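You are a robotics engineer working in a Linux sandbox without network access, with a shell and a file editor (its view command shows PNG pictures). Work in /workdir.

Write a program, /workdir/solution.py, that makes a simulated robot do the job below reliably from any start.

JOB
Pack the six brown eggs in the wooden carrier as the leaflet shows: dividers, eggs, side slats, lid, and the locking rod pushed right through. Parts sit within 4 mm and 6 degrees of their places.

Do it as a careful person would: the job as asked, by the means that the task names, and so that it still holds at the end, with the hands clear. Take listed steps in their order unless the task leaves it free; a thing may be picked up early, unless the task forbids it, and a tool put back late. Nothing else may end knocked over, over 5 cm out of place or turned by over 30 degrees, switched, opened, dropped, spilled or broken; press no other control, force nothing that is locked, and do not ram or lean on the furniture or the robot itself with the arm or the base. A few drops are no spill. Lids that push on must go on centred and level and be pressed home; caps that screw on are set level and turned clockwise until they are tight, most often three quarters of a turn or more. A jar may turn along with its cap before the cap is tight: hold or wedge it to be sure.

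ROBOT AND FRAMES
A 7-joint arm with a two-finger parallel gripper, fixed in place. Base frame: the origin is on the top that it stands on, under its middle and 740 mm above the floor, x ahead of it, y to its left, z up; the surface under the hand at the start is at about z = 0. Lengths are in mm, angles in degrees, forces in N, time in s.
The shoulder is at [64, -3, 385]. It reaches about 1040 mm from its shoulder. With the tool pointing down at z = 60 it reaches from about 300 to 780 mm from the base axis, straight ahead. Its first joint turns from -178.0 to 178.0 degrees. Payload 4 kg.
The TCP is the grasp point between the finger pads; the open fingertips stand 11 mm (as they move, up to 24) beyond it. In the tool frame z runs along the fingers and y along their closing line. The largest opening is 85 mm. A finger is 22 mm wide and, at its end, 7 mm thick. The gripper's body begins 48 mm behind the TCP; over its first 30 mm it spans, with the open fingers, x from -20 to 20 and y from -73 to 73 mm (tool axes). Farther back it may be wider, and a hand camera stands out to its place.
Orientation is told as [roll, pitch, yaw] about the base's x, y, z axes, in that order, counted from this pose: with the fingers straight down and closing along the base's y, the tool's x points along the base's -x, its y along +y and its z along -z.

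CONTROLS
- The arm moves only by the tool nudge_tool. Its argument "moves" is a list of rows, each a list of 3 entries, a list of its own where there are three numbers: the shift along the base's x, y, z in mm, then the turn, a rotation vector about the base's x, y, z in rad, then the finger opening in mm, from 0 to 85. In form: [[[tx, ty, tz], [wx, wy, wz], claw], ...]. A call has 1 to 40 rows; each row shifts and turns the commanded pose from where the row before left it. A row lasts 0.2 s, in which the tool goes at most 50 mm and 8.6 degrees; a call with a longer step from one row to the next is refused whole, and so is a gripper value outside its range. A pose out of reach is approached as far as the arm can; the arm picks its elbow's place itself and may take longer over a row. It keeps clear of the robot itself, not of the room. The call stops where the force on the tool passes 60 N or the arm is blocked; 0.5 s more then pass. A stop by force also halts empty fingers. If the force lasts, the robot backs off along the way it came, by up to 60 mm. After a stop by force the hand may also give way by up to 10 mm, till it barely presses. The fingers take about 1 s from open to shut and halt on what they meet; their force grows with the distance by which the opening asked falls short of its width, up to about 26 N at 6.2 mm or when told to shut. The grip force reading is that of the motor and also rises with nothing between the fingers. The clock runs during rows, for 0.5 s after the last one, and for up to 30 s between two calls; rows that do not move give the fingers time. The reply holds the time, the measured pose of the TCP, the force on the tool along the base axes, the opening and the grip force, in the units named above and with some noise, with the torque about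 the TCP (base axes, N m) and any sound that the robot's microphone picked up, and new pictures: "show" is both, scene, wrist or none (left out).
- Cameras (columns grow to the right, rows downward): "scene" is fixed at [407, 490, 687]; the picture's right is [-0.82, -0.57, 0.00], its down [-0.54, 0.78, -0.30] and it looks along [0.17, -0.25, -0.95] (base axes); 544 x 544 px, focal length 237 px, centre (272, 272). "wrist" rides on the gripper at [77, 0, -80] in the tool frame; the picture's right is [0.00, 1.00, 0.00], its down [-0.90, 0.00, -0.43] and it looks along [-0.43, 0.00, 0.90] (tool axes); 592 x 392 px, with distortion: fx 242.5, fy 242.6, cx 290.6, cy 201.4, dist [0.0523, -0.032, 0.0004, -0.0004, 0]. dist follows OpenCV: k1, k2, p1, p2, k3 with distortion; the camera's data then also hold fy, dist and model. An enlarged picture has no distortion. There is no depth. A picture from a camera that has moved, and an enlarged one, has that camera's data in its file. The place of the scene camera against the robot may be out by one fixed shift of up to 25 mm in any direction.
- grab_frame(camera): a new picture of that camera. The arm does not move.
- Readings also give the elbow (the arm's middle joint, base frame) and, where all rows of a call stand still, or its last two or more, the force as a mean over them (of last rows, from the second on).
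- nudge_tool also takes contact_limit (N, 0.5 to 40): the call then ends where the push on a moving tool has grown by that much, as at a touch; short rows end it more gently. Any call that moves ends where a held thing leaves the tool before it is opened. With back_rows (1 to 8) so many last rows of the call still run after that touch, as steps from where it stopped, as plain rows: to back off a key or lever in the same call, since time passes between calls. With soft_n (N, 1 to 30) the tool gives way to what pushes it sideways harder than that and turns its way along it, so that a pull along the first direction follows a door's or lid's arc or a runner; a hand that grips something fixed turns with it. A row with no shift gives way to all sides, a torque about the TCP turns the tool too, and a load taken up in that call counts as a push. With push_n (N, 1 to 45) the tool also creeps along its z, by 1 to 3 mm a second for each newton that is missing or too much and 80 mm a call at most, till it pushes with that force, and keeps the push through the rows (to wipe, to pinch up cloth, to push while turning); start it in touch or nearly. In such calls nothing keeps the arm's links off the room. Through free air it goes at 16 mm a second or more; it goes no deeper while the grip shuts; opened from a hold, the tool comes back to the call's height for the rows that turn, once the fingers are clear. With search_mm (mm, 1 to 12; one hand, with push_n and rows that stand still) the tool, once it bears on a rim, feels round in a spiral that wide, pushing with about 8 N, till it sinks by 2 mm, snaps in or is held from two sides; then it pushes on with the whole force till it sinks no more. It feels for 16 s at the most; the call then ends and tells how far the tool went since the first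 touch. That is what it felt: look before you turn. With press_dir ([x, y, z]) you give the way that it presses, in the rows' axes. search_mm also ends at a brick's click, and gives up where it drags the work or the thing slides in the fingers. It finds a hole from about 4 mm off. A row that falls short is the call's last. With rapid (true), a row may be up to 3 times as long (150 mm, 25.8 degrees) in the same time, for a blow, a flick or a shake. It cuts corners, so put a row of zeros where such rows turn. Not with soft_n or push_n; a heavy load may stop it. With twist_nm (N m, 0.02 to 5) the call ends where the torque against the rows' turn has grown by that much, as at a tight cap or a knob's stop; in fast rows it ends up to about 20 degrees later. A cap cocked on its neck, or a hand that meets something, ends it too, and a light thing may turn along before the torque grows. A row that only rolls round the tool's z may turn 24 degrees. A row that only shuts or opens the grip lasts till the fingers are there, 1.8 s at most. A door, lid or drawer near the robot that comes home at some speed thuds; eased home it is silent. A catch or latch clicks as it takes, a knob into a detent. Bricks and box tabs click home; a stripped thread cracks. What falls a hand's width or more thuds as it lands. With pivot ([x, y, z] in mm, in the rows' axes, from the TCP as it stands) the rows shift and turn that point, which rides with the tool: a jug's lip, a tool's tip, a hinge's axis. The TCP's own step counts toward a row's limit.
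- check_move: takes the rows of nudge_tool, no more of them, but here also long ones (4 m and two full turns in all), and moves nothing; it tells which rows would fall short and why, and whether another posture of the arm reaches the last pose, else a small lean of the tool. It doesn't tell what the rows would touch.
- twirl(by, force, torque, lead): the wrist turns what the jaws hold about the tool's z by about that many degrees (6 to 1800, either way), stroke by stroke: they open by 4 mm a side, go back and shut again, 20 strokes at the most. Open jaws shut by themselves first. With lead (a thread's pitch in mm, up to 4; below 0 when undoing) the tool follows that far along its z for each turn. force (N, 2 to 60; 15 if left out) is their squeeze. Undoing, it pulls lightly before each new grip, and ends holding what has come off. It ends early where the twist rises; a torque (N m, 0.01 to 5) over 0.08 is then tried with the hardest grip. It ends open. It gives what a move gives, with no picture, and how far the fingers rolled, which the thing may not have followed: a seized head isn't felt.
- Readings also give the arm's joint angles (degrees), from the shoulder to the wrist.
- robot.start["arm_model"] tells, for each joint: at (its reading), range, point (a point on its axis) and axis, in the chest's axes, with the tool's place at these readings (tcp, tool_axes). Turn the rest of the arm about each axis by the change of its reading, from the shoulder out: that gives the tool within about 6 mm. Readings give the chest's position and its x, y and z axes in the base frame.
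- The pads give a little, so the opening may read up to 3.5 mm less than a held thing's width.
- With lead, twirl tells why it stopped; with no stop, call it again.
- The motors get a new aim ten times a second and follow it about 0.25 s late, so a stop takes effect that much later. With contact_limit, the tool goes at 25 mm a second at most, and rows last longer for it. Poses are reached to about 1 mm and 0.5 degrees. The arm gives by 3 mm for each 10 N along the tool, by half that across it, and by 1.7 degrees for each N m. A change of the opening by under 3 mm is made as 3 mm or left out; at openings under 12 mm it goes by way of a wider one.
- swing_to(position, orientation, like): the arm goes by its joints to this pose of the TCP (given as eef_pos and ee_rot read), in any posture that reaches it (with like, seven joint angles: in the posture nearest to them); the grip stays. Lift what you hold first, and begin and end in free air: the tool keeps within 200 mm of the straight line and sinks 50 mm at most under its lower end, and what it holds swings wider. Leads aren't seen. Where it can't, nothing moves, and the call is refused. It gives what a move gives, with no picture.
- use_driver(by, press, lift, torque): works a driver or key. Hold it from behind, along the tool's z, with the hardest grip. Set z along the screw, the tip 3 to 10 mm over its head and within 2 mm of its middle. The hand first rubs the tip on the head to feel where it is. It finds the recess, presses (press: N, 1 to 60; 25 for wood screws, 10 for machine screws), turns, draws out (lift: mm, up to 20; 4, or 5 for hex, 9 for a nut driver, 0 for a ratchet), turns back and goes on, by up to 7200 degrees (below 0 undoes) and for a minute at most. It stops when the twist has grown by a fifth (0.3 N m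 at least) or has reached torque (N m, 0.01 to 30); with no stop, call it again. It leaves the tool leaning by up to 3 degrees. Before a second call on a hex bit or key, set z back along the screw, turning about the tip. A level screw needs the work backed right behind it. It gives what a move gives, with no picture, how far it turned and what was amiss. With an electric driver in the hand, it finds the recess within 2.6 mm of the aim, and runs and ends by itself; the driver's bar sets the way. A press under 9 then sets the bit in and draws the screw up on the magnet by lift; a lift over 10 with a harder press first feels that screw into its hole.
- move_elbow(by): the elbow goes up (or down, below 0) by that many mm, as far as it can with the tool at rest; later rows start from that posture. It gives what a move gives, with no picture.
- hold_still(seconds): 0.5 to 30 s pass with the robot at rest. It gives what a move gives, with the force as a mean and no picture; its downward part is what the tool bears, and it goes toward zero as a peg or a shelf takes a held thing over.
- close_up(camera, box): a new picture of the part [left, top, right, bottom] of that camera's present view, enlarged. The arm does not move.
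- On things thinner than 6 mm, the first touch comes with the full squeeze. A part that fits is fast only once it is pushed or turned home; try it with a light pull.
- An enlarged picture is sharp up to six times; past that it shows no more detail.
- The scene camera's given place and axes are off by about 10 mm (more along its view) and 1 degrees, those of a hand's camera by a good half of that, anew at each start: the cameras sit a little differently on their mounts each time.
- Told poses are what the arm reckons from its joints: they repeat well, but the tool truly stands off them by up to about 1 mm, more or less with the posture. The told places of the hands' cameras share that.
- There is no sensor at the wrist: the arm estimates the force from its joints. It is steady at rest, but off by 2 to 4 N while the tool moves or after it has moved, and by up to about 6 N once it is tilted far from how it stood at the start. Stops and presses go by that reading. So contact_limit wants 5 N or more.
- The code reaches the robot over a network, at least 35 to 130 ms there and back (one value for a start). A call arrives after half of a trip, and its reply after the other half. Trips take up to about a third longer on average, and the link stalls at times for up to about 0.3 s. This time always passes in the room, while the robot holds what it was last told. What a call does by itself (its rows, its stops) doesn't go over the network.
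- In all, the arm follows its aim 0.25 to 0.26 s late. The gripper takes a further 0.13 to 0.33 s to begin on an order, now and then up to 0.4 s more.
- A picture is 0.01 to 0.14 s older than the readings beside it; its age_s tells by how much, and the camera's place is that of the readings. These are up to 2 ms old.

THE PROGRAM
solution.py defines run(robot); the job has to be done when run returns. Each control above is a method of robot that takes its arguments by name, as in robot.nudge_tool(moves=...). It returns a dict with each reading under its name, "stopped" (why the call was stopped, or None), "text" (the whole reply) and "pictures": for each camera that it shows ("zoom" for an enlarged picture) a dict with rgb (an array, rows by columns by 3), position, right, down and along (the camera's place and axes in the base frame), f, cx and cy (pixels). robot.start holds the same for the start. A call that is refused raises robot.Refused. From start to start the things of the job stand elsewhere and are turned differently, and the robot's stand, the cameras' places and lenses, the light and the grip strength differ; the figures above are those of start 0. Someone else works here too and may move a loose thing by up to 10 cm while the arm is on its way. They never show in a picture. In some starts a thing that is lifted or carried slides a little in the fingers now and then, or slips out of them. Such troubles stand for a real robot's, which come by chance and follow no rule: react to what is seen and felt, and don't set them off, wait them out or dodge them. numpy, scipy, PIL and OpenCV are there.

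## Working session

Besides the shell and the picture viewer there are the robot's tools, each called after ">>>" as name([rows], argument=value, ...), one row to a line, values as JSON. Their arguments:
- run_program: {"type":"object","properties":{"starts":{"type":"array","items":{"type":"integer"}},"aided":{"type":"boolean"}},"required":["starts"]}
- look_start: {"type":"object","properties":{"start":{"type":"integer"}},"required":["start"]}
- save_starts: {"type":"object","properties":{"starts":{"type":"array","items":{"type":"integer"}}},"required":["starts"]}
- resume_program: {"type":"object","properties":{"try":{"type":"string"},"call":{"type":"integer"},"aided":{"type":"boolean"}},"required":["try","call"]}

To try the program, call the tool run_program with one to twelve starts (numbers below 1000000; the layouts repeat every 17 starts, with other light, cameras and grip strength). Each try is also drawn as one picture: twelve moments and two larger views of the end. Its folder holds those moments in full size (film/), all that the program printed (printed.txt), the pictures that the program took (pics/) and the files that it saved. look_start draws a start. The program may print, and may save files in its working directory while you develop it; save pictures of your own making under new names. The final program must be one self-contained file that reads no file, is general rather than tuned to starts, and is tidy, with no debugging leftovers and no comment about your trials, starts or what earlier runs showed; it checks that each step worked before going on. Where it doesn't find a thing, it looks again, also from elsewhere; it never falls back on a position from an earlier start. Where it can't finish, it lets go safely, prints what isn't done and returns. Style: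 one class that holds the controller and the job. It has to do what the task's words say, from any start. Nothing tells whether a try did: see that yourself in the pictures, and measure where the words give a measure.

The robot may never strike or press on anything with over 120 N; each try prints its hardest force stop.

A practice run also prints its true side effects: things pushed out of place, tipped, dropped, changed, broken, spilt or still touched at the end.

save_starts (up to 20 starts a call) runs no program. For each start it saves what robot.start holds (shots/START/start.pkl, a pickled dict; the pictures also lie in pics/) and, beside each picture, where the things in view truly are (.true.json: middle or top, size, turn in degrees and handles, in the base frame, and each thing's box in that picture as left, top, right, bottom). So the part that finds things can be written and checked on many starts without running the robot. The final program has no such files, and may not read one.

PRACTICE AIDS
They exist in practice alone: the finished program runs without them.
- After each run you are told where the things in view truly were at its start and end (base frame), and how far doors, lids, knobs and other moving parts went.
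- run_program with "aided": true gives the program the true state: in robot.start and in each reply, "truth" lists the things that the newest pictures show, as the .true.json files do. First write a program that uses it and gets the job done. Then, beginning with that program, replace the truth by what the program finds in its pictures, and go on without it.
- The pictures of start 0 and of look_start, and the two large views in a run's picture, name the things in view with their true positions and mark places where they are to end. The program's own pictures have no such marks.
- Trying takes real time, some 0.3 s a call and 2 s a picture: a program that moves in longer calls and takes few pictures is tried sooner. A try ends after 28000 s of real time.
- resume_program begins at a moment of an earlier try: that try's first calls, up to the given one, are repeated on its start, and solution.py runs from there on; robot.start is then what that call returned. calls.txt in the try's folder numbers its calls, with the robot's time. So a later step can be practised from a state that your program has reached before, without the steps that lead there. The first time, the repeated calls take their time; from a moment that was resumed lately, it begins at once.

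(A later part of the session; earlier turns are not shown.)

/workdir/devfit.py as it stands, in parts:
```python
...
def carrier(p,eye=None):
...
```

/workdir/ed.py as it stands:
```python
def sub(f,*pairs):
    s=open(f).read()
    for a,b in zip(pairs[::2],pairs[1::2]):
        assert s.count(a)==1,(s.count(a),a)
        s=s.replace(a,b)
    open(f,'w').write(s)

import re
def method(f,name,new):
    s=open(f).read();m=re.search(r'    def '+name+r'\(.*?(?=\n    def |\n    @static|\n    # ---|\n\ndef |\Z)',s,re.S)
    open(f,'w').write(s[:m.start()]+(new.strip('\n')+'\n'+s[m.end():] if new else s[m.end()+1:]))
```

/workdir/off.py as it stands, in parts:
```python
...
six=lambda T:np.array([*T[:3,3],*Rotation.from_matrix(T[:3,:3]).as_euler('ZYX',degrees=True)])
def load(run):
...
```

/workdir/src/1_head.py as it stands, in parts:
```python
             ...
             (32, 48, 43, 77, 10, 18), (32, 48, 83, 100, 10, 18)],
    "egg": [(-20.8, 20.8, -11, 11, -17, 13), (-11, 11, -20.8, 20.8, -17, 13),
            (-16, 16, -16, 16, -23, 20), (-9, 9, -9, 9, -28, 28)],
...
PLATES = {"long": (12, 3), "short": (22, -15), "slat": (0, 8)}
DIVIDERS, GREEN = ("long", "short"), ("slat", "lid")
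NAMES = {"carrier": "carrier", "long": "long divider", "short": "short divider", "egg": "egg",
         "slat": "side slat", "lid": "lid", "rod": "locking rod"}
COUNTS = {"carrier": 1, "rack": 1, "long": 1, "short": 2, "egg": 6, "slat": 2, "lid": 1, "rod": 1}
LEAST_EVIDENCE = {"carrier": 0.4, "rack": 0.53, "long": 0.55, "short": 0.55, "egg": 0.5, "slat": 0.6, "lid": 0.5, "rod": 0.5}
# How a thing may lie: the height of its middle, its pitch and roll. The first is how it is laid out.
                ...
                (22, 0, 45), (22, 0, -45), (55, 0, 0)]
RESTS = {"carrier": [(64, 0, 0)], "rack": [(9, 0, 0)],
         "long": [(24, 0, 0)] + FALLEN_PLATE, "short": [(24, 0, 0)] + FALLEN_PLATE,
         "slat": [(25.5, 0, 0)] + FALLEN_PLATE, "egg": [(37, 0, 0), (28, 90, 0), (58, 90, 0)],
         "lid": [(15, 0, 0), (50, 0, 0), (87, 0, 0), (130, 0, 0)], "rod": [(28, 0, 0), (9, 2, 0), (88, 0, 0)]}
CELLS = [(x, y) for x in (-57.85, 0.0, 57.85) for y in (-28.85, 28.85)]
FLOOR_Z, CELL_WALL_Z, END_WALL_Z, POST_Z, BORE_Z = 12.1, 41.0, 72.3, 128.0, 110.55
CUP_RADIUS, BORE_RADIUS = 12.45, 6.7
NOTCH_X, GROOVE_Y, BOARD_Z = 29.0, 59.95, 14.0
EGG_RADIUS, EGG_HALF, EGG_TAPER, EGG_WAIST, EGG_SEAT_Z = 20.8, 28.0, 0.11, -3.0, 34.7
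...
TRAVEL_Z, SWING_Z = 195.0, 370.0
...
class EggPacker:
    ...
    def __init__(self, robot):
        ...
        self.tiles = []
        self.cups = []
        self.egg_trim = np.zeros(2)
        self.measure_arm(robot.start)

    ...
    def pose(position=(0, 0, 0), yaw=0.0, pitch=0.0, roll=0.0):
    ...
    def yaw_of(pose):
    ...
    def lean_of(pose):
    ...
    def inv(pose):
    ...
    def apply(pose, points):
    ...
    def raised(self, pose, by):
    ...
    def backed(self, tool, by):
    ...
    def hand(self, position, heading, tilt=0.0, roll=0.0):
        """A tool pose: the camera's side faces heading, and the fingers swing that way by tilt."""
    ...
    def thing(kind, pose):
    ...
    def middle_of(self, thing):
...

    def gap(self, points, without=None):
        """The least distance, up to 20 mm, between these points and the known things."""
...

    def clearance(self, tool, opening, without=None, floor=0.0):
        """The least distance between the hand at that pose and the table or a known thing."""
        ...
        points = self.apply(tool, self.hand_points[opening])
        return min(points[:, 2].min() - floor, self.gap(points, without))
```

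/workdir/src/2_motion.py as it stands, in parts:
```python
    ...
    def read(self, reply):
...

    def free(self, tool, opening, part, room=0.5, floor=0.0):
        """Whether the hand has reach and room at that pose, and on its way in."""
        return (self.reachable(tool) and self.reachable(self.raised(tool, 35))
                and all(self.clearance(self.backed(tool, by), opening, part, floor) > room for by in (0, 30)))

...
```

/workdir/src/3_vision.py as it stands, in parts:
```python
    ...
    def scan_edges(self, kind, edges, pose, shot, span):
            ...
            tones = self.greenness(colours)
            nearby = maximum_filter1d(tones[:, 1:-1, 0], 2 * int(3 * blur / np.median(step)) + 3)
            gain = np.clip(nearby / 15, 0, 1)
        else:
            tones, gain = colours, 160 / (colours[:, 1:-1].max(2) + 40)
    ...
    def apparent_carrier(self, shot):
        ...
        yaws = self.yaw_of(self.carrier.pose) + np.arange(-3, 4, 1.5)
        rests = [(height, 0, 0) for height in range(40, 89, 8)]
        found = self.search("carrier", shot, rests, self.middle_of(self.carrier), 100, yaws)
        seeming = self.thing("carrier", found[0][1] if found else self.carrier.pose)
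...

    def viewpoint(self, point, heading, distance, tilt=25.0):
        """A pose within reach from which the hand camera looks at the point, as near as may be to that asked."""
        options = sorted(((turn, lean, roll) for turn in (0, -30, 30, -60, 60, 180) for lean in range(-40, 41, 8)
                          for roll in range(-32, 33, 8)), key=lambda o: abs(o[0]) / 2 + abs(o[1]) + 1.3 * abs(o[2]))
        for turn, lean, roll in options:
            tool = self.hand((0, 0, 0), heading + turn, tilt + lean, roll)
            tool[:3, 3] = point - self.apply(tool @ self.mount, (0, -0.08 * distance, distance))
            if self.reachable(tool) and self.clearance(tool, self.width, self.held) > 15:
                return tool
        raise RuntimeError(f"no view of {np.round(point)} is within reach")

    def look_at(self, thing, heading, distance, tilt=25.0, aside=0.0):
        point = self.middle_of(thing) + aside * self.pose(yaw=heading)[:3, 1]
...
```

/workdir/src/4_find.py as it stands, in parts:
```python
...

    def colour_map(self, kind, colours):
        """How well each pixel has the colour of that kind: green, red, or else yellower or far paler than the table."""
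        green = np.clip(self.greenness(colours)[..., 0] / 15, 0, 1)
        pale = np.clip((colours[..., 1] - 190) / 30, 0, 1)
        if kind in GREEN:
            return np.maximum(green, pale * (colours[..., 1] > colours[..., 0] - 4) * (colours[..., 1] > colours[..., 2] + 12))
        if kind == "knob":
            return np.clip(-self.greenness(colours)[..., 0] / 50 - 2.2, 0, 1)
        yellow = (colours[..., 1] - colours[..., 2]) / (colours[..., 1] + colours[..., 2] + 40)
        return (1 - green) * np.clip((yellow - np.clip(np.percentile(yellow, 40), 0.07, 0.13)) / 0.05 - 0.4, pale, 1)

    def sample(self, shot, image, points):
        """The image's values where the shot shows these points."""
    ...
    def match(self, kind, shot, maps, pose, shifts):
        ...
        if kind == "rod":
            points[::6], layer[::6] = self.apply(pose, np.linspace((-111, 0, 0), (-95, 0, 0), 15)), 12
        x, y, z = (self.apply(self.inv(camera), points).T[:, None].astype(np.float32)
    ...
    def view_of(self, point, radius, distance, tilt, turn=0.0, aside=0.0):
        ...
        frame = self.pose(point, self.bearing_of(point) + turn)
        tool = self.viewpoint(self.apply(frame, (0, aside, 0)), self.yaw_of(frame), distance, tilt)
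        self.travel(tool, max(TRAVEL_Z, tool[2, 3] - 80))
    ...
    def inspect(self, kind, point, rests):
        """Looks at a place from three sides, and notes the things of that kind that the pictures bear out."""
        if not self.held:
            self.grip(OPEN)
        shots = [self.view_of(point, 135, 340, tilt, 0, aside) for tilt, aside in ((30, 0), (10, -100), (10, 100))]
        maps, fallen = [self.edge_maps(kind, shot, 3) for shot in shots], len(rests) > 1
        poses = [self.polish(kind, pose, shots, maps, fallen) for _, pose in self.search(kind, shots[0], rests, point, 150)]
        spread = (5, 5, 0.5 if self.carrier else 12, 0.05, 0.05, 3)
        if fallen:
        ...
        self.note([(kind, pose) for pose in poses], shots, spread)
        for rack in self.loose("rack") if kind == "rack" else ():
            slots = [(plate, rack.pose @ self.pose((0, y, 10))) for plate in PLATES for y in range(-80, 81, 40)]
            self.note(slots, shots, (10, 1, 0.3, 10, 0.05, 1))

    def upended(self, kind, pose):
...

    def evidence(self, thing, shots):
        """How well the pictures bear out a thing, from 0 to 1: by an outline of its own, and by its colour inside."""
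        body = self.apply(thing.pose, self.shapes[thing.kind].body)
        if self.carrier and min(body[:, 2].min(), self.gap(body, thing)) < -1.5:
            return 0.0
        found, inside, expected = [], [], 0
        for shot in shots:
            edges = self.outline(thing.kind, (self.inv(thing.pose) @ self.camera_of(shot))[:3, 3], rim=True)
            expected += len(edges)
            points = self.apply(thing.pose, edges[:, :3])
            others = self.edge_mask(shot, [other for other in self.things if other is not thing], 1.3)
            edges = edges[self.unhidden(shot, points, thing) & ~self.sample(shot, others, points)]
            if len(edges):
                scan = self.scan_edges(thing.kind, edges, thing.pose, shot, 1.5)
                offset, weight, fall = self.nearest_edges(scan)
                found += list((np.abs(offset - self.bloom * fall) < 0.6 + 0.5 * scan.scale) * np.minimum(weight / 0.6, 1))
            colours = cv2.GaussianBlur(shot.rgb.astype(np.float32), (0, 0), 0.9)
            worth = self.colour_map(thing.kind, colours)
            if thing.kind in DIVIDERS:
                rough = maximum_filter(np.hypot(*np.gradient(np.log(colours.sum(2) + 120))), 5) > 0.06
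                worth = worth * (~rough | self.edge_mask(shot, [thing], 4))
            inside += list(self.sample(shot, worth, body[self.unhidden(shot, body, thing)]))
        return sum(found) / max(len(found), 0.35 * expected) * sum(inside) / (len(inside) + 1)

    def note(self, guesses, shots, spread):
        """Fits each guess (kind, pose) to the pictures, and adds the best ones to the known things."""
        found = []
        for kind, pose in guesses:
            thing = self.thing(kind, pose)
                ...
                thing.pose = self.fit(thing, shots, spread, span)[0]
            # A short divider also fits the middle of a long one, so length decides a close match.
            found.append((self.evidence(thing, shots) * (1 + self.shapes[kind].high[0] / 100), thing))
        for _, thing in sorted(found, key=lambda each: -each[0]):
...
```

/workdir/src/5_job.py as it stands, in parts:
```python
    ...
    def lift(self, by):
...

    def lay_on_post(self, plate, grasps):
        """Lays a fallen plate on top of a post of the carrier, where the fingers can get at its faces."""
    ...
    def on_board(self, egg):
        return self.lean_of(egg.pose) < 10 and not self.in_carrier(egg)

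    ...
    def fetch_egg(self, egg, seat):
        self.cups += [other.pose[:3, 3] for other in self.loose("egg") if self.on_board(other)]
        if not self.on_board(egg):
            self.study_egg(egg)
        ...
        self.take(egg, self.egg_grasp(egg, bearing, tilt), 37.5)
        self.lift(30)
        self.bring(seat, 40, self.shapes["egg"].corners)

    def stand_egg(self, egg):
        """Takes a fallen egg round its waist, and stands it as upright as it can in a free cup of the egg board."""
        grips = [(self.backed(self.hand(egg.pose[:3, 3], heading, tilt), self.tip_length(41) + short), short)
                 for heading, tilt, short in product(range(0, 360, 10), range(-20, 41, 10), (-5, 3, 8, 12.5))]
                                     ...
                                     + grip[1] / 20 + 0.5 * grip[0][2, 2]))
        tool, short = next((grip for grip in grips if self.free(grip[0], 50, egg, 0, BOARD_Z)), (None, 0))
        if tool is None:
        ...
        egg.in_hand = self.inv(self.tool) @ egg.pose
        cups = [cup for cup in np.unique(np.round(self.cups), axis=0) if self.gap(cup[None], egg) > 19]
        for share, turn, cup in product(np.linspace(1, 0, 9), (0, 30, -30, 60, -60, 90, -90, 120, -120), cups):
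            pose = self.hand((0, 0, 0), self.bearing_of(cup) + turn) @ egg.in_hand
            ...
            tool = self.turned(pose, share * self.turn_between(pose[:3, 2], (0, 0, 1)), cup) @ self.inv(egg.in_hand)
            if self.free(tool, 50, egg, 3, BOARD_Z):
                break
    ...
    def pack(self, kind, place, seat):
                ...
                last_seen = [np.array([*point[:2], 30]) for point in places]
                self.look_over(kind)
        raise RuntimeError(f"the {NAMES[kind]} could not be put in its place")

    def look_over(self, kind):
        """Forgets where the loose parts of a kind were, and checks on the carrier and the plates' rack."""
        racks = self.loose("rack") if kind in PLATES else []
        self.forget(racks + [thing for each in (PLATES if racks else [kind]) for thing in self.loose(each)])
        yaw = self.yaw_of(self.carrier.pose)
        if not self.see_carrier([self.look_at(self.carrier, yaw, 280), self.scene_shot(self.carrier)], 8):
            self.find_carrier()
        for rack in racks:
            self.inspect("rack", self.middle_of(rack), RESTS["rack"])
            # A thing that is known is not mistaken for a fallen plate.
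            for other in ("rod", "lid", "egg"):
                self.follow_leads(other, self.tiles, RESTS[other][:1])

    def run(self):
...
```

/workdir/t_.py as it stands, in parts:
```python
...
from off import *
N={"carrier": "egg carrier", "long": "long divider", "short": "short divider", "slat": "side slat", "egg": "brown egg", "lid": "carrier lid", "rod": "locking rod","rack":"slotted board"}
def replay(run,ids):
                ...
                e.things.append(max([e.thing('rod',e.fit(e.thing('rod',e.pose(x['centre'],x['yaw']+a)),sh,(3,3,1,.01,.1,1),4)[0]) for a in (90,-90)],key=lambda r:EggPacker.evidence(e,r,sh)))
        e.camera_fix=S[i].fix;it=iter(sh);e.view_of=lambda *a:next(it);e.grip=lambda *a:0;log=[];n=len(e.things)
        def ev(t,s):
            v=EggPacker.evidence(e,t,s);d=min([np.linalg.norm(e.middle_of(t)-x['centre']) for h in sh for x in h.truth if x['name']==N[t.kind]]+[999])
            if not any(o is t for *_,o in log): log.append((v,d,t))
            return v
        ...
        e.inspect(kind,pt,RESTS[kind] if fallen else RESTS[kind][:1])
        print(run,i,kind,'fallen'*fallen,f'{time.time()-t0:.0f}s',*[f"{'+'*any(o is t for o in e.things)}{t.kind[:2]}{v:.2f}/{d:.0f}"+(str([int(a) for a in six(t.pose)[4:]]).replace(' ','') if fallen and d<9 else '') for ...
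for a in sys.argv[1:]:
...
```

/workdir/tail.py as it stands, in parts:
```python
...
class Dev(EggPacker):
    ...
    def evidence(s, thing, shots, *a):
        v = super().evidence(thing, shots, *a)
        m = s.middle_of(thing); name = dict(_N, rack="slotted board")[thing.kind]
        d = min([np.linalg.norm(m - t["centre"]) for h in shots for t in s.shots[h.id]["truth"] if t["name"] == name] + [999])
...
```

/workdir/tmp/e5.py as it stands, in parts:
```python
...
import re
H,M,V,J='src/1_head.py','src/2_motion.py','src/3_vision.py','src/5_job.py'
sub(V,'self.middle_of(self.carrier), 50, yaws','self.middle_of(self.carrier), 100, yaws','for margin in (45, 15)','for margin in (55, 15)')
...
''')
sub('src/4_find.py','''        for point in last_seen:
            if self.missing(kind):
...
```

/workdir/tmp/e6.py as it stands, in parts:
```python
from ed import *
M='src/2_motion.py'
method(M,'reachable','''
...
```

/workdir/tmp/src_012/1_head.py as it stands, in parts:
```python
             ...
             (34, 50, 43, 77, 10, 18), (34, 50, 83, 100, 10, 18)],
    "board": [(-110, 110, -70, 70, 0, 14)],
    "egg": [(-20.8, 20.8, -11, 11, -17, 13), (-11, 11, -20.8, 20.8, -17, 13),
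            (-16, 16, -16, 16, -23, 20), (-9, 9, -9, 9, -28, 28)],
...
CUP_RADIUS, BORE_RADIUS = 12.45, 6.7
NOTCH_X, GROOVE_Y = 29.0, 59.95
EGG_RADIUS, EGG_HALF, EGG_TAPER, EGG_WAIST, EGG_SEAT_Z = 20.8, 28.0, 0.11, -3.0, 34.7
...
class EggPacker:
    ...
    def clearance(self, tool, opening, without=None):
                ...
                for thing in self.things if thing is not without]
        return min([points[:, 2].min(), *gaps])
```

```bash
cd /workdir && cat > tmp/e1.py <<'E'
from ed import *
F='src/4_find.py'
method(F,'colour_map','''
    def colour_map(self, kind, colours):
        """How well each pixel has the colour of that kind: green, red, or else yellower or far paler than the table."""
        red, green, blue = np.moveaxis(colours, -1, 0)
        if kind == "knob":
            return np.clip(10 * (red - 2 * green + blue) / (red + 40) - 2.5, 0, 1)
        paint, pale = np.clip(self.greenness(colours)[..., 0] / 15, 0, 1), np.clip((green - 190) / 30, 0, 1)
        if kind in GREEN:
            return np.maximum(paint, pale * (kind == "lid") * (green > red - 4) * (green > blue + 12))
        yellow = (green - blue) / (green + blue + 40)
        return (1 - paint) * np.clip((yellow - np.clip(np.percentile(yellow, 40), 0.07, 0.13)) / 0.05 - 0.4, pale, 1)
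''')
sub('src/3_vision.py','''            nearby = maximum_filter1d(tones[:, 1:-1, 0], 2 * int(3 * blur / np.median(step)) + 3)
            gain = np.clip(nearby / 15, 0, 1)
''','''            gain = maximum_filter1d(self.colour_map(kind, colours[:, 1:-1]), 2 * int(3 * blur / np.median(step)) + 3)
''')
method(F,'evidence','''
    def evidence(self, thing, shots):
        """How well the pictures bear out a thing, from 0 to 1: by an outline of its own, and by its colour inside."""
        body = self.apply(thing.pose, self.shapes[thing.kind].body)
        if self.carrier and min(body[:, 2].min(), self.gap(body, thing)) < -1.5:
            return 0.0
        if thing.kind == "rod":
            body = self.apply(thing.pose, KNOB)
        found, inside, expected = [], [], 0
        for shot in shots:
            edges = self.outline(thing.kind, (self.inv(thing.pose) @ self.camera_of(shot))[:3, 3], rim=True)
            expected += len(edges)
            points = self.apply(thing.pose, edges[:, :3])
            others = self.edge_mask(shot, [other for other in self.things if other is not thing], 1.3)
            edges = edges[self.unhidden(shot, points, thing) & ~self.sample(shot, others, points)]
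            if len(edges):
                scan = self.scan_edges(thing.kind, edges, thing.pose, shot, 1.5)
                offset, weight, fall = self.nearest_edges(scan)
                found += list((np.abs(offset - self.bloom * fall) < 0.6 + 0.5 * scan.scale) * np.minimum(weight / 0.6, 1))
            colours = cv2.GaussianBlur(shot.rgb.astype(np.float32), (0, 0), 0.9)
            worth = self.colour_map("knob" if thing.kind == "rod" else thing.kind, colours)
            if thing.kind in (*DIVIDERS, "egg"):
                rough = maximum_filter(np.hypot(*np.gradient(np.log(colours.sum(2) + 120))), 5) > 0.06
                worth = worth * (~rough | self.edge_mask(shot, [thing], 4))
            inside += list(self.sample(shot, worth, body[self.unhidden(shot, body, thing)]))
        self.parts = (sum(found) / max(len(found), 0.35 * expected), sum(inside) / (len(inside) + 1))
        return sum(found) / max(len(found), 0.35 * expected) * sum(inside) / (len(inside) + 1)
''')
sub(F,'np.linspace((-111, 0, 0), (-95, 0, 0), 15)','KNOB')
sub('src/1_head.py','''CUP_RADIUS, BORE''','''KNOB = np.linspace((-111, 0, 0), (-95, 0, 0), 15)
CUP_RADIUS, BORE''')
sub('t_.py','log.append((v,d,t))','log.append((v,d,t));t.parts=e.parts if v else (0,0)','{v:.2f}/{d:.0f}"','{v:.2f}({t.parts[0]:.2f},{t.parts[1]:.2f})/{d:.0f}"')
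E
python3 -c "import sys;sys.path.insert(0,'.');exec(open('tmp/e1.py').read())"
(python3 t_.py 016_start17:57,60,63 016_start33:205,208 > tmp/a.txt 2>&1 &  python3 t_.py 016_start20:161,167,188,212,227 > tmp/b.txt 2>&1; wait); cat tmp/a.txt tmp/b.txt; grep -h "cand.*egg" runs/016_start{18,22,25,33}/printed.txt | cut -c1-30
```

```text
016_start17 57 egg  4s +eg0.91(0.92,0.98)/1 +eg0.90(0.91,0.99)/1 +eg0.86(0.87,0.99)/1 +eg0.80(0.80,1.00)/1 +eg0.79(0.79,0.99)/1 +eg0.77(0.78,0.99)/1 eg0.34(0.43,0.79)/13
016_start17 60 egg  6s +eg0.90(0.91,0.98)/1 +eg0.89(0.90,0.99)/1 eg0.89(0.90,0.98)/1 +eg0.86(0.87,0.98)/1 +eg0.81(0.82,0.99)/1 eg0.81(0.81,0.99)/1 +eg0.79(0.79,0.99)/1
016_start17 63 egg  6s +eg0.92(0.94,0.98)/1 +eg0.88(0.89,0.99)/1 +eg0.86(0.86,0.99)/1 eg0.85(0.86,0.99)/1 +eg0.80(0.80,0.99)/1 +eg0.78(0.79,1.00)/1 eg0.37(0.41,0.89)/6
016_start33 205 rod  8s +ro0.86(0.92,0.93)/0 ro0.49(0.50,0.98)/141 ro0.48(0.49,0.98)/38 ro0.43(0.50,0.86)/204 ro0.42(0.45,0.94)/12 ro0.41(0.44,0.94)/102 ro0.41(0.42,0.98)/102
016_start33 208 rod  9s +ro0.86(0.90,0.96)/1 ro0.52(0.57,0.91)/204 ro0.50(0.52,0.96)/204 ro0.48(0.50,0.95)/5 ro0.46(0.49,0.95)/132 ro0.39(0.40,0.98)/100 ro0.38(0.43,0.89)/112
016_start20 161 egg fallen 12s +eg0.88(0.98,0.89)/2[1,0] +eg0.83(0.96,0.87)/2[1,0] eg0.70(0.78,0.91)/10 eg0.70(0.77,0.90)/10 eg0.67(0.75,0.89)/11 eg0.67(0.77,0.86)/11 eg0.66(0.76,0.87)/11
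016_start20 167 egg fallen 9s +eg0.79(0.97,0.81)/2[1,0] eg0.73(0.89,0.81)/6[14,179] eg0.70(0.84,0.84)/2[17,7] eg0.67(0.82,0.82)/2[-16,-2] eg0.60(0.76,0.79)/9 eg0.59(0.73,0.81)/3[-18,-161] eg0.56(0.73,0.78)/4[36,-24]
016_start20 188 egg fallen 11s eg0.29(0.60,0.48)/58 eg0.28(0.58,0.48)/59 eg0.27(0.60,0.46)/86 eg0.26(0.54,0.49)/55 eg0.22(0.51,0.43)/83 eg0.20(0.54,0.37)/81 eg0.19(0.53,0.36)/84
016_start20 212 egg fallen 6s eg0.24(0.65,0.37)/79 eg0.22(0.54,0.42)/57 eg0.22(0.51,0.43)/53 eg0.22(0.53,0.41)/53 eg0.00(0.00,0.00)/1[6,4] eg0.00(0.00,0.00)/60 eg0.00(0.00,0.00)/58
016_start20 227 egg fallen 6s eg0.23(0.53,0.43)/60 eg0.23(0.54,0.42)/58 eg0.00(0.00,0.00)/60 eg0.00(0.00,0.00)/88 eg0.00(0.00,0.00)/60 eg0.00(0.00,0.00)/63 eg0.00(0.00,0.00)/90
  cand [54, 55, 56] egg*:0.76[
  cand [57, 58, 59] egg*:0.60[
  cand [54, 55, 56] egg*:0.74[
  cand [57, 58, 59] egg*:0.59[
  cand [54, 55, 56] egg*:0.75[
  cand [57, 58, 59] egg*:0.55[
  cand [54, 55, 56] egg*:0.73[
  cand [57, 58, 59] egg*:0.52[
```

```bash
cd /workdir && cat > tmp/e1.py <<'E'
from ed import *
F='src/4_find.py'
sub(F,'''        shots = [self.view_of(point, 135, 340, tilt, 0, aside) for tilt, aside in ((30, 0), (10, -100), (10, 100))]
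''','''        # Views from several sides agree only once the camera has been calibrated on the carrier.
        sides = [(30, 0), (10, -100), (10, 100)] if self.carrier else [(30, 0)]
        shots = [self.view_of(point, 135, 340, tilt, 0, aside) for tilt, aside in sides]
''','"""Looks at a place from three sides, and notes','"""Looks closely at a place, and notes',
'''found.append((self.evidence(thing, shots) * (1 + self.shapes[kind].high[0] / 100), thing))''','''bonus = self.shapes[kind].high[0] / 100 + 0.05 * thing.pose[2, 2]
            found.append((self.evidence(thing, shots) * (1 + bonus), thing))''',
'''# A short divider also fits the middle of a long one, so length decides a close match.''','''# In a close match the longer thing wins (a short divider also fits a long one), then the upright one.''')
sub('src/1_head.py','"egg": 0.5, "slat": 0.6, "lid": 0.5, "rod": 0.5}','"egg": 0.55, "slat": 0.6, "lid": 0.5, "rod": 0.6}')
method('src/3_vision.py','viewpoint','''
    def viewpoint(self, point, heading, distance, tilt=25.0):
        """A pose within reach from which the hand camera looks at the point, as near as may be to that asked."""
        options = product((0, -30, 30, -60, 60, 180), range(-48, 41, 8), range(-32, 33, 8))
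        for turn, lean, roll in sorted(options, key=lambda option: np.abs(option) @ (0.5, 1, 1.6)):
            tool = self.hand((0, 0, 0), heading + turn, tilt + lean, roll)
            tool[:3, 3] = point - self.apply(tool @ self.mount, (0, -0.08 * distance, distance))
            outside = np.linalg.norm(tool[:2, 3] - self.shoulder[:2]) > 175
            if outside and self.reachable(tool) and self.clearance(tool, self.width, self.held) > 15:
                return tool
        raise RuntimeError(f"no view of {np.round(point)} is within reach")
''')
sub('src/5_job.py','return self.lean_of(egg.pose) < 10 and not self.in_carrier(egg)','return self.lean_of(egg.pose) < 10 and abs(egg.pose[2, 3] - RESTS["egg"][0][0]) < 3.5 and not self.in_carrier(egg)')
sub('t_.py','it=iter(sh)','it=iter(sh);sh=sh')
E
python3 -c "import sys;sys.path.insert(0,'.');exec(open('tmp/e1.py').read())"
cat > tmp/v.py <<'E'
import sys;sys.path.insert(0,'.')
from off import *
e,S=load('016_start22');e.things=[e.stand];e.width=85
for r in (130,150,180,220,260,300,400,700,800):
  o=[]
  for b in (-60,0):
    p=e.apply(e.pose((*e.shoulder[:2],28),b),(r,0,0))
    for tilt,aside in ((30,0),(10,-100),(10,100)):
        fr=e.pose(p,b)
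        try: T=e.viewpoint(e.apply(fr,(0,aside,0)),b,340,tilt);c=e.arm_coordinates(T);o.append([int(c[0]-b),int(c[3]-b),int(c[4]),int(c[5])])
        except RuntimeError: o.append(None)
  print(r,o[:3])
E
python3 tmp/v.py; python3 t_.py 016_start17:9 016_start18:9 016_start20:9 016_start22:9 016_start25:9 016_start33:9 | cut -c1-130
```

```text
130 [[0, 0, -10, 0], [-23, 0, -5, 0], [23, 0, -5, 0]]
150 [[0, 0, -2, 0], [-60, 0, 9, 7], [60, 0, 10, -8]]
180 [[0, 0, -2, 0], [-26, 0, 2, 0], [25, 0, 2, 0]]
220 [[0, 0, 5, 0], [-22, 0, 2, 0], [22, 0, 2, 0]]
260 [[0, 0, 5, 0], [-25, 0, 10, 0], [25, 0, 10, 0]]
300 [[0, 0, 13, 0], [-21, 0, 10, 0], [21, 0, 10, 0]]
400 [[0, 0, 21, 0], [-16, 0, 10, 0], [15, 0, 10, 0]]
700 [[0, 0, 29, 0], [-8, 0, 10, 0], [8, 0, 10, 0]]
800 [[0, 0, 29, 0], [-8, 0, 18, 0], [8, 0, 18, 0]]
016_start17 9 carrier  4s +ca0.83(0.85,0.98)/8 ca0.35(0.37,0.93)/53 ca0.34(0.45,0.76)/149 ca0.34(0.44,0.76)/150 ca0.33(0.36,0.92)/
016_start18 9 carrier  4s +ca0.83(0.85,0.98)/2 ca0.31(0.40,0.79)/58 ca0.25(0.36,0.69)/61 ca0.24(0.35,0.69)/33 ca0.21(0.37,0.57)/59
016_start20 9 carrier  4s ca0.40(0.42,0.94)/2 ca0.34(0.40,0.85)/16 ca0.22(0.37,0.59)/63 ca0.19(0.30,0.63)/37 ca0.18(0.25,0.72)/87 
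016_start22 9 carrier  4s +ca0.83(0.85,0.98)/3 ca0.83(0.85,0.98)/3 ca0.35(0.42,0.84)/55 ca0.31(0.45,0.68)/84 ca0.28(0.32,0.87)/18 
016_start25 9 carrier  4s +ca0.85(0.86,0.99)/4 ca0.53(0.54,0.98)/12 ca0.39(0.43,0.89)/59 ca0.34(0.48,0.72)/57 ca0.28(0.30,0.93)/10
016_start33 9 carrier  4s +ca0.81(0.86,0.95)/5 ca0.81(0.86,0.95)/5 ca0.39(0.47,0.82)/59 ca0.33(0.57,0.58)/181 ca0.30(0.34,0.87)/9 
```

```bash
cd /workdir && python3 - <<'E'
from ed import *
sub('src/4_find.py','spread = (5, 5, 0.5 if self.carrier else 12, 0.05, 0.05, 3)','spread = (5, 5, 0.5, 0.05, 0.05, 3) if self.carrier else (10, 10, 12, 1.5, 1.5, 3)')
E
python3 t_.py 016_start17:9 016_start18:9 016_start20:9,12,15 016_start22:9 016_start25:9 016_start33:9 | cut -c1-130; grep -h "CAL" runs/016_start20/printed.txt; grep -h "^CAL True" runs/01[3-7]*/printed.txt | cut -c1-60
```

```text
016_start17 9 carrier  4s +ca0.83(0.85,0.98)/7 ca0.43(0.56,0.77)/152 ca0.35(0.37,0.93)/53 ca0.33(0.36,0.92)/84 ca0.30(0.39,0.76)/1
016_start18 9 carrier  4s +ca0.82(0.84,0.98)/2 ca0.34(0.43,0.79)/58 ca0.26(0.37,0.69)/33 ca0.26(0.37,0.69)/61 ca0.23(0.55,0.41)/18
016_start20 9 carrier  4s +ca0.42(0.45,0.94)/2 ca0.36(0.42,0.85)/16 ca0.23(0.45,0.51)/183 ca0.22(0.33,0.67)/33 ca0.21(0.34,0.62)/5
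016_start20 12 carrier  4s +ca0.79(0.81,0.98)/18 ca0.34(0.40,0.85)/49 ca0.31(0.58,0.55)/179 ca0.28(0.47,0.59)/151 ca0.28(0.33,0.83
016_start20 15 carrier  4s +ca0.46(0.50,0.91)/7 ca0.37(0.38,0.95)/2 ca0.26(0.30,0.87)/14 ca0.23(0.38,0.61)/41 ca0.21(0.34,0.61)/47
016_start22 9 carrier  4s +ca0.83(0.85,0.98)/3 ca0.83(0.84,0.98)/3 ca0.36(0.43,0.84)/54 ca0.29(0.34,0.87)/16 ca0.23(0.33,0.70)/84 
016_start25 9 carrier  3s +ca0.85(0.86,0.99)/4 ca0.85(0.86,0.99)/4 ca0.40(0.45,0.88)/60 ca0.35(0.48,0.73)/57 ca0.32(0.33,0.95)/9 c
016_start33 9 carrier  3s +ca0.81(0.85,0.95)/5 ca0.81(0.85,0.95)/5 ca0.40(0.49,0.82)/58 ca0.34(0.42,0.81)/31 ca0.32(0.57,0.55)/182
CAL True [  0.65  -2.37 -19.13  -0.07  -0.27  -0.1 ] [506.05  85.92   0.05  52.     0.02   0.02]
CAL scene 39 0.88
CAL scene 40 0.88
CAL True [ 0.91  0.94  8.29  0.54 -0.05  0.61] [488.72  32.1
CAL True [ 2.48 -4.2  -6.3   0.   -0.71  0.23] [495.32   8.4
CAL True [-7.47  0.58  1.61  0.29  0.31 -0.02] [487.76  83.0
CAL True [ 3.78 -1.84 -6.17  0.36  0.49  0.17] [502.93  99.5
CAL True [-4.19 -1.75 -8.74  0.08  0.04 -0.3 ] [449.44  64.2
CAL True [-0.81 -4.34 -6.22  0.57  0.21  0.14] [544.47  83.6
CAL True [ 1.48 -2.4  -2.64  0.13 -0.11 -0.31] [451.69  47.0
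CAL True [  0.65  -2.37 -19.13  -0.07  -0.27  -0.1 ] [506.05
CAL True [ 2.8   0.38  2.01  0.13 -0.36  0.44] [447.13  57.6
CAL True [-0.25  1.38  3.13  0.79 -0.1  -0.03] [470.48  80.0
CAL True [0.85 0.75 2.55 0.32 0.4  0.29] [452.02  74.22  -0.
```

```bash
cd /workdir && python3 - <<'E'
from ed import *
sub('src/4_find.py','''        poses = [self.polish(kind, pose, shots, maps, fallen) for _, pose in self.search(kind, shots[0], rests, point, 150)]
''','''        found = self.search(kind, shots[0], rests if self.carrier else SEEMING_RESTS, point, 150)
        poses = [self.polish(kind, pose, shots, maps, fallen) for _, pose in found]
''','(10, 10, 12, 1.5, 1.5, 3)','(8, 8, 10, 1, 1, 3)')
sub('src/3_vision.py','''        rests = [(height, 0, 0) for height in range(40, 89, 8)]
''','','shot, rests, self.middle_of(self.carrier)','shot, SEEMING_RESTS, self.middle_of(self.carrier)')
sub('src/1_head.py','''CELLS = [''','''# To a camera that is not calibrated yet, the carrier may seem to stand higher or lower.
SEEMING_RESTS = [(height, 0, 0) for height in range(28, 101, 9)]
CELLS = [''','"carrier": 0.4,','"carrier": 0.5,')
E
python3 t_.py 016_start17:9 016_start20:9,12,15 | cut -c1-130
cat > tmp/k.py <<'E'
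import sys;sys.path.insert(0,'.')
from off import *
for d in sorted(glob.glob('runs/01[1-7]*/shots.pkl')):
    S=pickle.load(open(d,'rb'))
    if S and 'scene' in S[-1]['fix']: print(d[5:16],six(S[-1]['fix']['scene']).round(0)[:3],end='; ')
E
python3 tmp/k.py; grep -n "RESULT egg" runs/016_start{18,22,25,33}/printed.txt | cut -c9-
```

```text
016_start17 9 carrier  10s +ca0.83(0.85,0.98)/7 ca0.83(0.85,0.98)/7 ca0.47(0.48,0.98)/27 ca0.43(0.44,0.96)/15 ca0.42(0.42,0.99)/35
016_start20 9 carrier  10s +ca0.83(0.84,0.98)/19 ca0.45(0.48,0.93)/6 ca0.37(0.44,0.86)/16 ca0.37(0.38,0.97)/28 ca0.26(0.31,0.82)/2
016_start20 12 carrier  10s +ca0.81(0.83,0.98)/19 ca0.65(0.66,0.98)/40 ca0.50(0.54,0.94)/7 ca0.25(0.44,0.58)/168 ca0.25(0.42,0.58)
016_start20 15 carrier  10s +ca0.80(0.81,0.98)/19 ca0.79(0.81,0.98)/19 ca0.49(0.51,0.97)/43 ca0.47(0.52,0.91)/7 ca0.30(0.33,0.91)/
012_start0/ [19.  8. -0.]; 012_start10 [ 11.   3. -11.]; 012_start11 [-3. -2.  8.]; 012_start12 [0. 0. 0.]; 012_start14 [0. 0. 0.]; 012_start9/ [ 3. -2.  0.]; 013_start10 [0. 0. 0.]; 013_start13 [0. 0. 0.]; 013_start14 [0. 0. 0.]; 014_start10 [ -2.   8. -12.]; 015_start11 [-4. -2.  8.]; 015_start15 [ 8. 21.  4.]; 015_start2/ [-14.   3.   5.]; 015_start9/ [ 4. -2.  0.]; 016_start17 [10.  6.  4.]; 016_start18 [  4. -12.  11.]; 016_start20 [ 6.  8. -9.]; 016_start22 [ 6. -7. -0.]; 016_start25 [ 13. -12.  -5.]; 016_start33 [-16.   5.   0.]; _start18/printed.txt:272:RESULT egg [ 0.42  0.13  0.35 -0.18  0.26  0.25] call 240
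_start18/printed.txt:337:RESULT egg [ 0.08  0.9   0.31 -0.    0.24 -2.36] call 294
_start18/printed.txt:422:RESULT egg [0.31 0.93 0.25 0.   0.08 0.49] call 364
_start18/printed.txt:473:RESULT egg [-0.03  0.98  0.05 -0.01 -0.37 -1.47] call 407
_start18/printed.txt:548:RESULT egg [ 0.4   0.98  0.59 -0.04  0.38 -1.71] call 470
_start18/printed.txt:723:RESULT egg [0.38 0.09 0.03 0.08 0.64 1.54] call 622
_start22/printed.txt:285:RESULT egg [-0.1   1.2  -0.47  0.   -0.81 -1.21] call 250
_start22/printed.txt:352:RESULT egg [-0.58  0.43 -0.57 -0.   -0.98  0.23] call 306
_start22/printed.txt:399:RESULT egg [-0.03  1.05 -0.25  0.01  0.76  0.1 ] call 345
_start22/printed.txt:486:RESULT egg [-0.32  0.83 -0.15  0.01  0.89  0.48] call 419
_start22/printed.txt:587:RESULT egg [ 0.37  1.28 -0.32  0.05  1.59 -1.87] call 506
_start22/printed.txt:738:RESULT egg [-0.07  1.14 -0.15  0.1   1.18  0.95] call 637
_start25/printed.txt:272:RESULT egg [-0.17 -0.32 -0.65 -0.08 -0.99  0.09] call 248
_start25/printed.txt:346:RESULT egg [-0.06 -0.34 -0.5   0.01 -0.03  1.01] call 310
_start25/printed.txt:389:RESULT egg [-0.34  0.1  -0.46 -0.12 -1.02 -0.15] call 345
_start25/printed.txt:435:RESULT egg [ 0.13 -0.09 -0.18  0.03  0.53  0.31] call 383
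_start25/printed.txt:501:RESULT egg [-0.02 -0.29 -0.4   0.1   1.48  1.56] call 438
_start25/printed.txt:571:RESULT egg [ 0.28 -0.55 -0.12 -0.27  1.39  1.2 ] call 496
_start33/printed.txt:267:RESULT egg [-0.04 -0.38 -0.31 -0.09 -0.32  2.04] call 243
_start33/printed.txt:313:RESULT egg [-0.2  -0.38 -0.21 -0.12 -0.87  0.93] call 281
_start33/printed.txt:361:RESULT egg [-0.02 -0.45 -0.32 -0.15  1.09  0.83] call 321
_start33/printed.txt:406:RESULT egg [ 0.19 -0.48 -0.29  0.15  1.62  0.99] call 358
_start33/printed.txt:454:RESULT egg [-0.64  0.04 -0.23 -0.1  -1.22 -0.39] call 398
_start33/printed.txt:614:RESULT egg [ 0.26 -0.69 -0.52  0.08  2.12  0.5 ] call 539
```

```bash
cd /workdir; for r in 18:549,723 33:455,614; do sed -n "${r#*:}p" runs/016_start${r%:*}/printed.txt | grep -E "fit egg.*place_egg|TRUTH brown|settle" | sed -E 's/.*place_egg sup ([0-9.]+) ev [0-9.]+ d(.*) -> .* (\S+ +\S+) *\]/after \1 d\2 tilt \3/; s/ +/ /g' | tr '\n' ';' | sed 's/; *after/\nafter/g' | cut -c1-170; echo; done; python3 eg.py 016 2>&1 | tail -8
```

```text
 settle 2 [[0.59, 0.29, -0.64]]; settle 1 [[0.21, -0.0, -0.02]]; TRUTH brown egg [464, 110, 163] 66.0 4; TRUTH brown egg [464, 109, 75] 66.0 1; TRUTH brown egg [463, 110,
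after 0.90 d[-0. 0.34 0.56 0.06 2.13 2.47] tilt 2.06 2.69 ; settle 1 [[-0.01, -0.15, -0.26]]; settle 1 [[0.15, 0.11, 0.03]]; settle 1 [[-0.07, 0.22, -0.37]]
after 0.91 d[-0.35 -0.11 0.16 -0.01 3.07 -0.4 ] tilt 3.15 -0.5 ; settle 3 [[-0.64, 0.22, 0.01]]; settle 2 [[0.2, -0.19, -0.5]]; settle 1 [[-0.07, 0.12, -0.43]]; TRUTH bro
after 0.88 d[-0.05 0.11 0.45 0.06 1.6 4.37] tilt 1.49 4.23 ; settle 4 [[0.07, 0.12, 0.57]]; settle 6 [[-0.28, 0.02, 0.25]]; TRUTH brown egg [465, 111, 43] 66.0 2; settle 
after 0.89 d[-0.91 -0.14 0.13 -0.06 -1.26 4.74] tilt -1.32 4.77 ; settle 1 [[-0.06, -0.08, -0.2]]; settle 3 [[0.04, -0.21, -0.52]]; settle 2 [[0.12, 0.1, -0.18]]
after 0.92 d[-0.46 -0.03 -0.01 0.03 1.1 3.39] tilt 1.19 3.43 ; settle 1 [[-0.62, -0.22, -0.52]]; settle 2 [[-0.01, -0.26, 0.27]]; settle 3 [[-0.29, 0.06, -0.44]]
after 0.93 d[-0.25 0.15 0.44 0.03 0.77 4.79] tilt 0.54 4.58 ; settle 1 [[0.09, -0.05, -0.34]]; settle 1 [[-0.2, 0.25, -0.35]]; settle 1 [[0.13, 0.04, 0.04]]
after 0.88 d[-0.31 0.6 -0.1 0.01 0.85 1.59] tilt 0.64 1.54 ;

 settle 1 [[0.43, 0.29, -0.33]]; settle 4 [[-0.08, -0.04, 0.35]]; TRUTH brown egg [485, 131, 165] 69.0 2; TRUTH brown egg [484, 131, 76] 69.0 1; TRUTH brown egg [484, 131
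after 0.97 d[-0. 0.41 -1.72 -0.02 -3.54 0.66] tilt -3.53 0.92 ; settle 1 [[0.06, -0.17, 0.52]]; settle 2 [[0.02, -0.26, 0.22]]; settle 1 [[0.04, 0.05, 0.01]]
after 0.98 d[ 1.36 -0.5 -0.22 0.13 7.14 1.96] tilt 4.19 2. ; settle 1 [[0.25, -0.21, 0.35]]; settle 2 [[0.22, -0.05, 0.23]]; settle 3 [[-0.02, 0.15, -0.04]]
after 0.96 d[ 0.84 0.31 -0. 0.03 5.83 0.47] tilt 5.51 0.45 ; settle 3 [[-0.16, -0.43, 0.42]]; settle 7 [[0.28, 0.31, 0.19]]; settle 1 [[0.06, 0.25, 0.37]]
after 0.94 d[ 0.46 0.33 0.09 -0.01 4.81 -0. ] tilt 4.63 0.12 ; settle 2 [[0.55, -0.13, 0.6]]; settle 1 [[0.67, -0.26, -0.02]]; TRUTH brown egg [486, 132, 42] 79.0 1; sett
after 0.96 d[ 0.3 0.11 -0.04 0.06 3.5 2.15] tilt 3.65 2.15 ; settle 1 [[0.25, -0.11, 0.34]]; settle 2 [[0.34, -0.28, -0.07]]; settle 5 [[-0.18, -0.33, -0.5]]
after 0.97 d[-0.16 0.39 0.08 0.01 2.02 0.52] tilt 2.12 0.5 ;

   (1, 1) 152-153:5 157-220:3
runs/016_start33
   (-1, -1) 71-189:2 190-295:3
   (-1, 1) 84-295:2
   (0, -1) 97-295:1
   (0, 1) 110-295:1
   (1, -1) 123-295:2
   (1, 1) 136-137:4 146-147:5 156-157:4 174-295:2
```

```bash
cd /workdir && python3 - <<'E'
import json,glob,numpy as np
for s in (0,3,7):
    T={}
    for f in glob.glob(f'shots/{s}/pics/*.true.json'):
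        d=json.load(open(f));d=d if isinstance(d,list) else d.get('things',d)
        for t in d: T[t['name'],tuple(t.get('centre',t.get('top')))]=t
    for t in T.values():
        if s==0 or 'egg' in t['name']: print(s,t['name'],t.get('centre'),t.get('size'),t.get('yaw'))
E
```

```text
0 egg carrier [544.0, 83.0, 64.0] [190.0, 140.0, 128.0] 24.0
0 long divider [366.0, -116.0, 24.0] [169.0, 4.0, 28.0] 66.0
0 short divider [439.0, -148.0, 24.0] [110.0, 4.0, 28.0] 66.0
0 side slat [329.0, -99.0, 26.0] [180.0, 5.0, 31.0] 66.0
0 short divider [403.0, -132.0, 24.0] [110.0, 4.0, 28.0] 66.0
0 side slat [293.0, -83.0, 26.0] [180.0, 5.0, 31.0] 66.0
0 brown egg [672.0, 210.0, 37.0] [43.0, 43.0, 56.0] 47.0
0 brown egg [723.0, 265.0, 37.0] [43.0, 43.0, 56.0] 47.0
0 brown egg [774.0, 320.0, 37.0] [43.0, 43.0, 56.0] 47.0
0 brown egg [726.0, 159.0, 37.0] [43.0, 43.0, 56.0] 47.0
0 brown egg [778.0, 214.0, 37.0] [43.0, 43.0, 56.0] 47.0
0 brown egg [829.0, 269.0, 37.0] [43.0, 43.0, 56.0] 47.0
0 carrier lid [623.0, 415.0, 15.0] [200.0, 140.0, 30.0] 21.0
0 locking rod [292.0, 64.0, 28.0] [24.0, 24.0, 230.0] -44.0
0 carrier leaflet [278.0, 243.0, 133.0] [420.0, 193.0, 265.0] 45.0
3 egg carrier [507.0, 86.0, 64.0] [190.0, 140.0, 128.0] 52.0
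3 brown egg [685.0, 176.0, 37.0] [43.0, 43.0, 56.0] 48.0
3 brown egg [735.0, 232.0, 37.0] [43.0, 43.0, 56.0] 48.0
3 brown egg [786.0, 287.0, 37.0] [43.0, 43.0, 56.0] 48.0
3 brown egg [740.0, 126.0, 37.0] [43.0, 43.0, 56.0] 48.0
3 brown egg [791.0, 181.0, 37.0] [43.0, 43.0, 56.0] 48.0
3 brown egg [841.0, 236.0, 37.0] [43.0, 43.0, 56.0] 48.0
3 egg board [762.0, 206.0, 7.0] [220.0, 140.0, 14.0] 48.0
7 egg carrier [493.0, 37.0, 64.0] [190.0, 140.0, 128.0] 73.0
7 brown egg [655.0, 153.0, 37.0] [43.0, 43.0, 56.0] 50.0
7 brown egg [703.0, 211.0, 37.0] [43.0, 43.0, 56.0] 50.0
7 brown egg [750.0, 268.0, 37.0] [43.0, 43.0, 56.0] 50.0
7 brown egg [713.0, 105.0, 37.0] [43.0, 43.0, 56.0] 50.0
7 brown egg [761.0, 163.0, 37.0] [43.0, 43.0, 56.0] 50.0
7 brown egg [808.0, 221.0, 37.0] [43.0, 43.0, 56.0] 50.0
```

```bash
cd /workdir && python3 - <<'E'
from ed import *
H,F,J='src/1_head.py','src/4_find.py','src/5_job.py'
sub(H,'''    "egg": [(-20.8, 20.8, -11''','''    "board": [(-110, 110, -70, 70, 0, 14)],
    "egg": [(-20.8, 20.8, -11''',
'"rack": 1, "long": 1','"rack": 1, "board": 1, "long": 1','"rack": 0.53,','"rack": 0.53, "board": 0.53,',
'"rack": [(9, 0, 0)],','"rack": [(9, 0, 0)], "board": [(7, 0, 0)],','(28, 90, 0), (58, 90, 0)]','(21, 90, 0), (33, 90, 0), (58, 90, 0)]',
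'''CELLS = [''','''# What the parts are laid out on, and their places there.
HOLDERS = {"long": "rack", "short": "rack", "slat": "rack", "egg": "board"}
PLACES = {"rack": [(0, y, 10) for y in range(-80, 81, 40)],
          "board": [(x, y, 37) for x in (-75, 0, 75) for y in (-37.5, 37.5)]}
CELLS = [''','NOTCH_X, GROOVE_Y, BOARD_Z = 29.0, 59.95, 14.0','NOTCH_X, GROOVE_Y = 29.0, 59.95','        self.cups = []\n','')
sub(F,'''        for rack in self.loose("rack") if kind == "rack" else ():
            slots = [(plate, rack.pose @ self.pose((0, y, 10))) for plate in PLATES for y in range(-80, 81, 40)]
            self.note(slots, shots, (10, 1, 0.3, 10, 0.05, 1))
''','''        for holder in self.loose(kind) if kind in PLACES else ():
            guesses = [(part, holder.pose @ self.pose(place))
                       for part, place in product(HOLDERS, PLACES[kind]) if HOLDERS[part] == kind]
            self.note(guesses, shots, (10, 1, 0.3, 10, 0.05, 1) if kind == "rack" else (2, 2, 1, 8, 8, 0.01))
''')
method(J,'look_over','''
    def look_over(self, kind):
        """Forgets where the loose parts of a kind and their holder were, and checks on the carrier and the rest."""
        self.forget([thing for thing in self.things
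                     if thing.seat is None and HOLDERS.get(thing.kind, thing.kind) == HOLDERS.get(kind, kind)])
        yaw = self.yaw_of(self.carrier.pose)
        if not self.see_carrier([self.look_at(self.carrier, yaw, 280), self.scene_shot(self.carrier)], 8):
            self.find_carrier()
        # The hand keeps clear of a known thing, and it is not mistaken for a fallen part.
        for other in ("rack", "rod", "lid", "board"):
            if other != kind:
                self.follow_leads(other, self.tiles, RESTS[other][:1])
''')
sub(J,'''        self.cups += [other.pose[:3, 3] for other in self.loose("egg") if self.on_board(other)]
''','','''        self.lift(30)
        self.bring(seat, 40, self.shapes["egg"].corners)
''','''        side = np.sign((self.inv(self.carrier.pose) @ egg.pose)[1, 3])
        self.carry_low(self.over(self.pose((max(seat[0, 3], 0), 105 * side, EGG_SEAT_Z))))
        self.see_held(self.shapes["egg"].corners)
        self.carry_low(self.over(seat))
        self.reach(self.over(seat, 70), 8, contact_limit=10)
        self.bring(seat, 40, self.shapes["egg"].corners)

    def carry_low(self, target):
        """Carries the held egg to above the target, gently and no higher than it takes to clear all things."""
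        egg = self.held
        shell = self.apply(egg.in_hand, self.shapes["egg"].edges[:, :3])
        for height in np.linspace(135, TRAVEL_Z + 5, 6):
            start, end = self.overhead(self.command, height), self.overhead(target, height)
            if all(min(self.gap(self.apply(tool, shell), egg), self.clearance(tool, self.width, egg)) > 3
                   for tool in self.line(start, end, 8)):
                break
        self.reach(start, 8)
        self.reach(end, 12)
''',
'self.free(grip[0], 50, egg, 0, BOARD_Z)','self.free(grip[0], 50, egg)','self.free(tool, 50, egg, 3, BOARD_Z)','self.free(tool, 50, egg, 3)',
'''        cups = [cup for cup in np.unique(np.round(self.cups), axis=0) if self.gap(cup[None], egg) > 19]
''','''        cups = [cup for cup in self.apply(board.pose, PLACES["board"]) if self.gap(cup[None], egg) > 19]
''','''        grips = [(self.backed(self.hand(egg.pose[:3, 3], heading, tilt)''','''        board = self.find("board")
        grips = [(self.backed(self.hand(egg.pose[:3, 3], heading, tilt)''',
'(0, 30, -30, 60, -60, 90, -90, 120, -120), cups)','sorted(range(-150, 181, 30), key=abs), cups)')
sub(H,'NAMES = {"carrier": "carrier",','NAMES = {"carrier": "carrier", "board": "egg board",','without=None, floor=0.0)','without=None)','points[:, 2].min() - floor,','points[:, 2].min(),')
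sub('src/2_motion.py','room=0.5, floor=0.0)','room=0.5)','opening, part, floor)','opening, part)')
sub('tail.py','dict(_N, rack="slotted board")','dict(_N, rack="slotted board", board="egg board")',
'''    def lay_on_post(''','''    def carry_low(s, target):
        key = ("egg", len([t for t in s.things if t.seat is not None]))
        rng = np.random.default_rng(int(abs(s.views["scene"]["position"][0]) * 100) + key[1] + SEED)
        if key not in s.dropped and rng.random() < DROPS.get("egg", 0):
            s.dropped[key] = 1; u = rng.uniform(0.35, 1.0); L = s.line(s.command, target, 5); super().carry_low(L[int(u * len(L))])
            if LOW: s.move(s.raised(s.command, -75), 5, contact_limit=6); s.move(s.raised(s.command, 3))
            c = s.claw; print("DROP egg", round(u, 2), s.tool[:3, 3], "call", s.robot.n); s.grip(min(85, s.width + 10)); s.move(s.overhead(s.command, 140)); s.grip(c); raise RuntimeError("dropped")
        s.dropped[key] = 1; super().carry_low(target); print("  carried at", s.tool[2, 3])
    def lay_on_post(''')
sub('t_.py','"rack":"slotted board"','"rack":"slotted board","board":"egg board"')
E
cat > var.py <<'E'
KINDS = ("egg",)
ORACLE = False
SEED = 0
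LOW = True
DROPS = {"egg": 0.6}
E
./mk.sh tail.py var.py; cat el.sh; grep -n "BOARD_Z\|floor" src/*.py
```

```text
#!/bin/bash
# events only
grep -v '^ *$' runs/$1/printed.txt | grep -E 'left the tool|^[A-Z]' | grep -v -E '^CAL (True|scene)|^FIND.* 0$' | sed -E 's/ r\[.* w/ w/; s/ q\[[^]]*\]//; s/; the commanded.*//; s/ stopped.*//; s/RESULT (\w+) .* call /ok \1 /; s/Trouble with the /T:/; s/  */ /g; s/\[ /[/g' | cut -c1-90 | uniq -c | sed -E 's/^ *1 //; s/^ *//' | tr '\n' '|' | cut -c1-${2:-900}; echo
```

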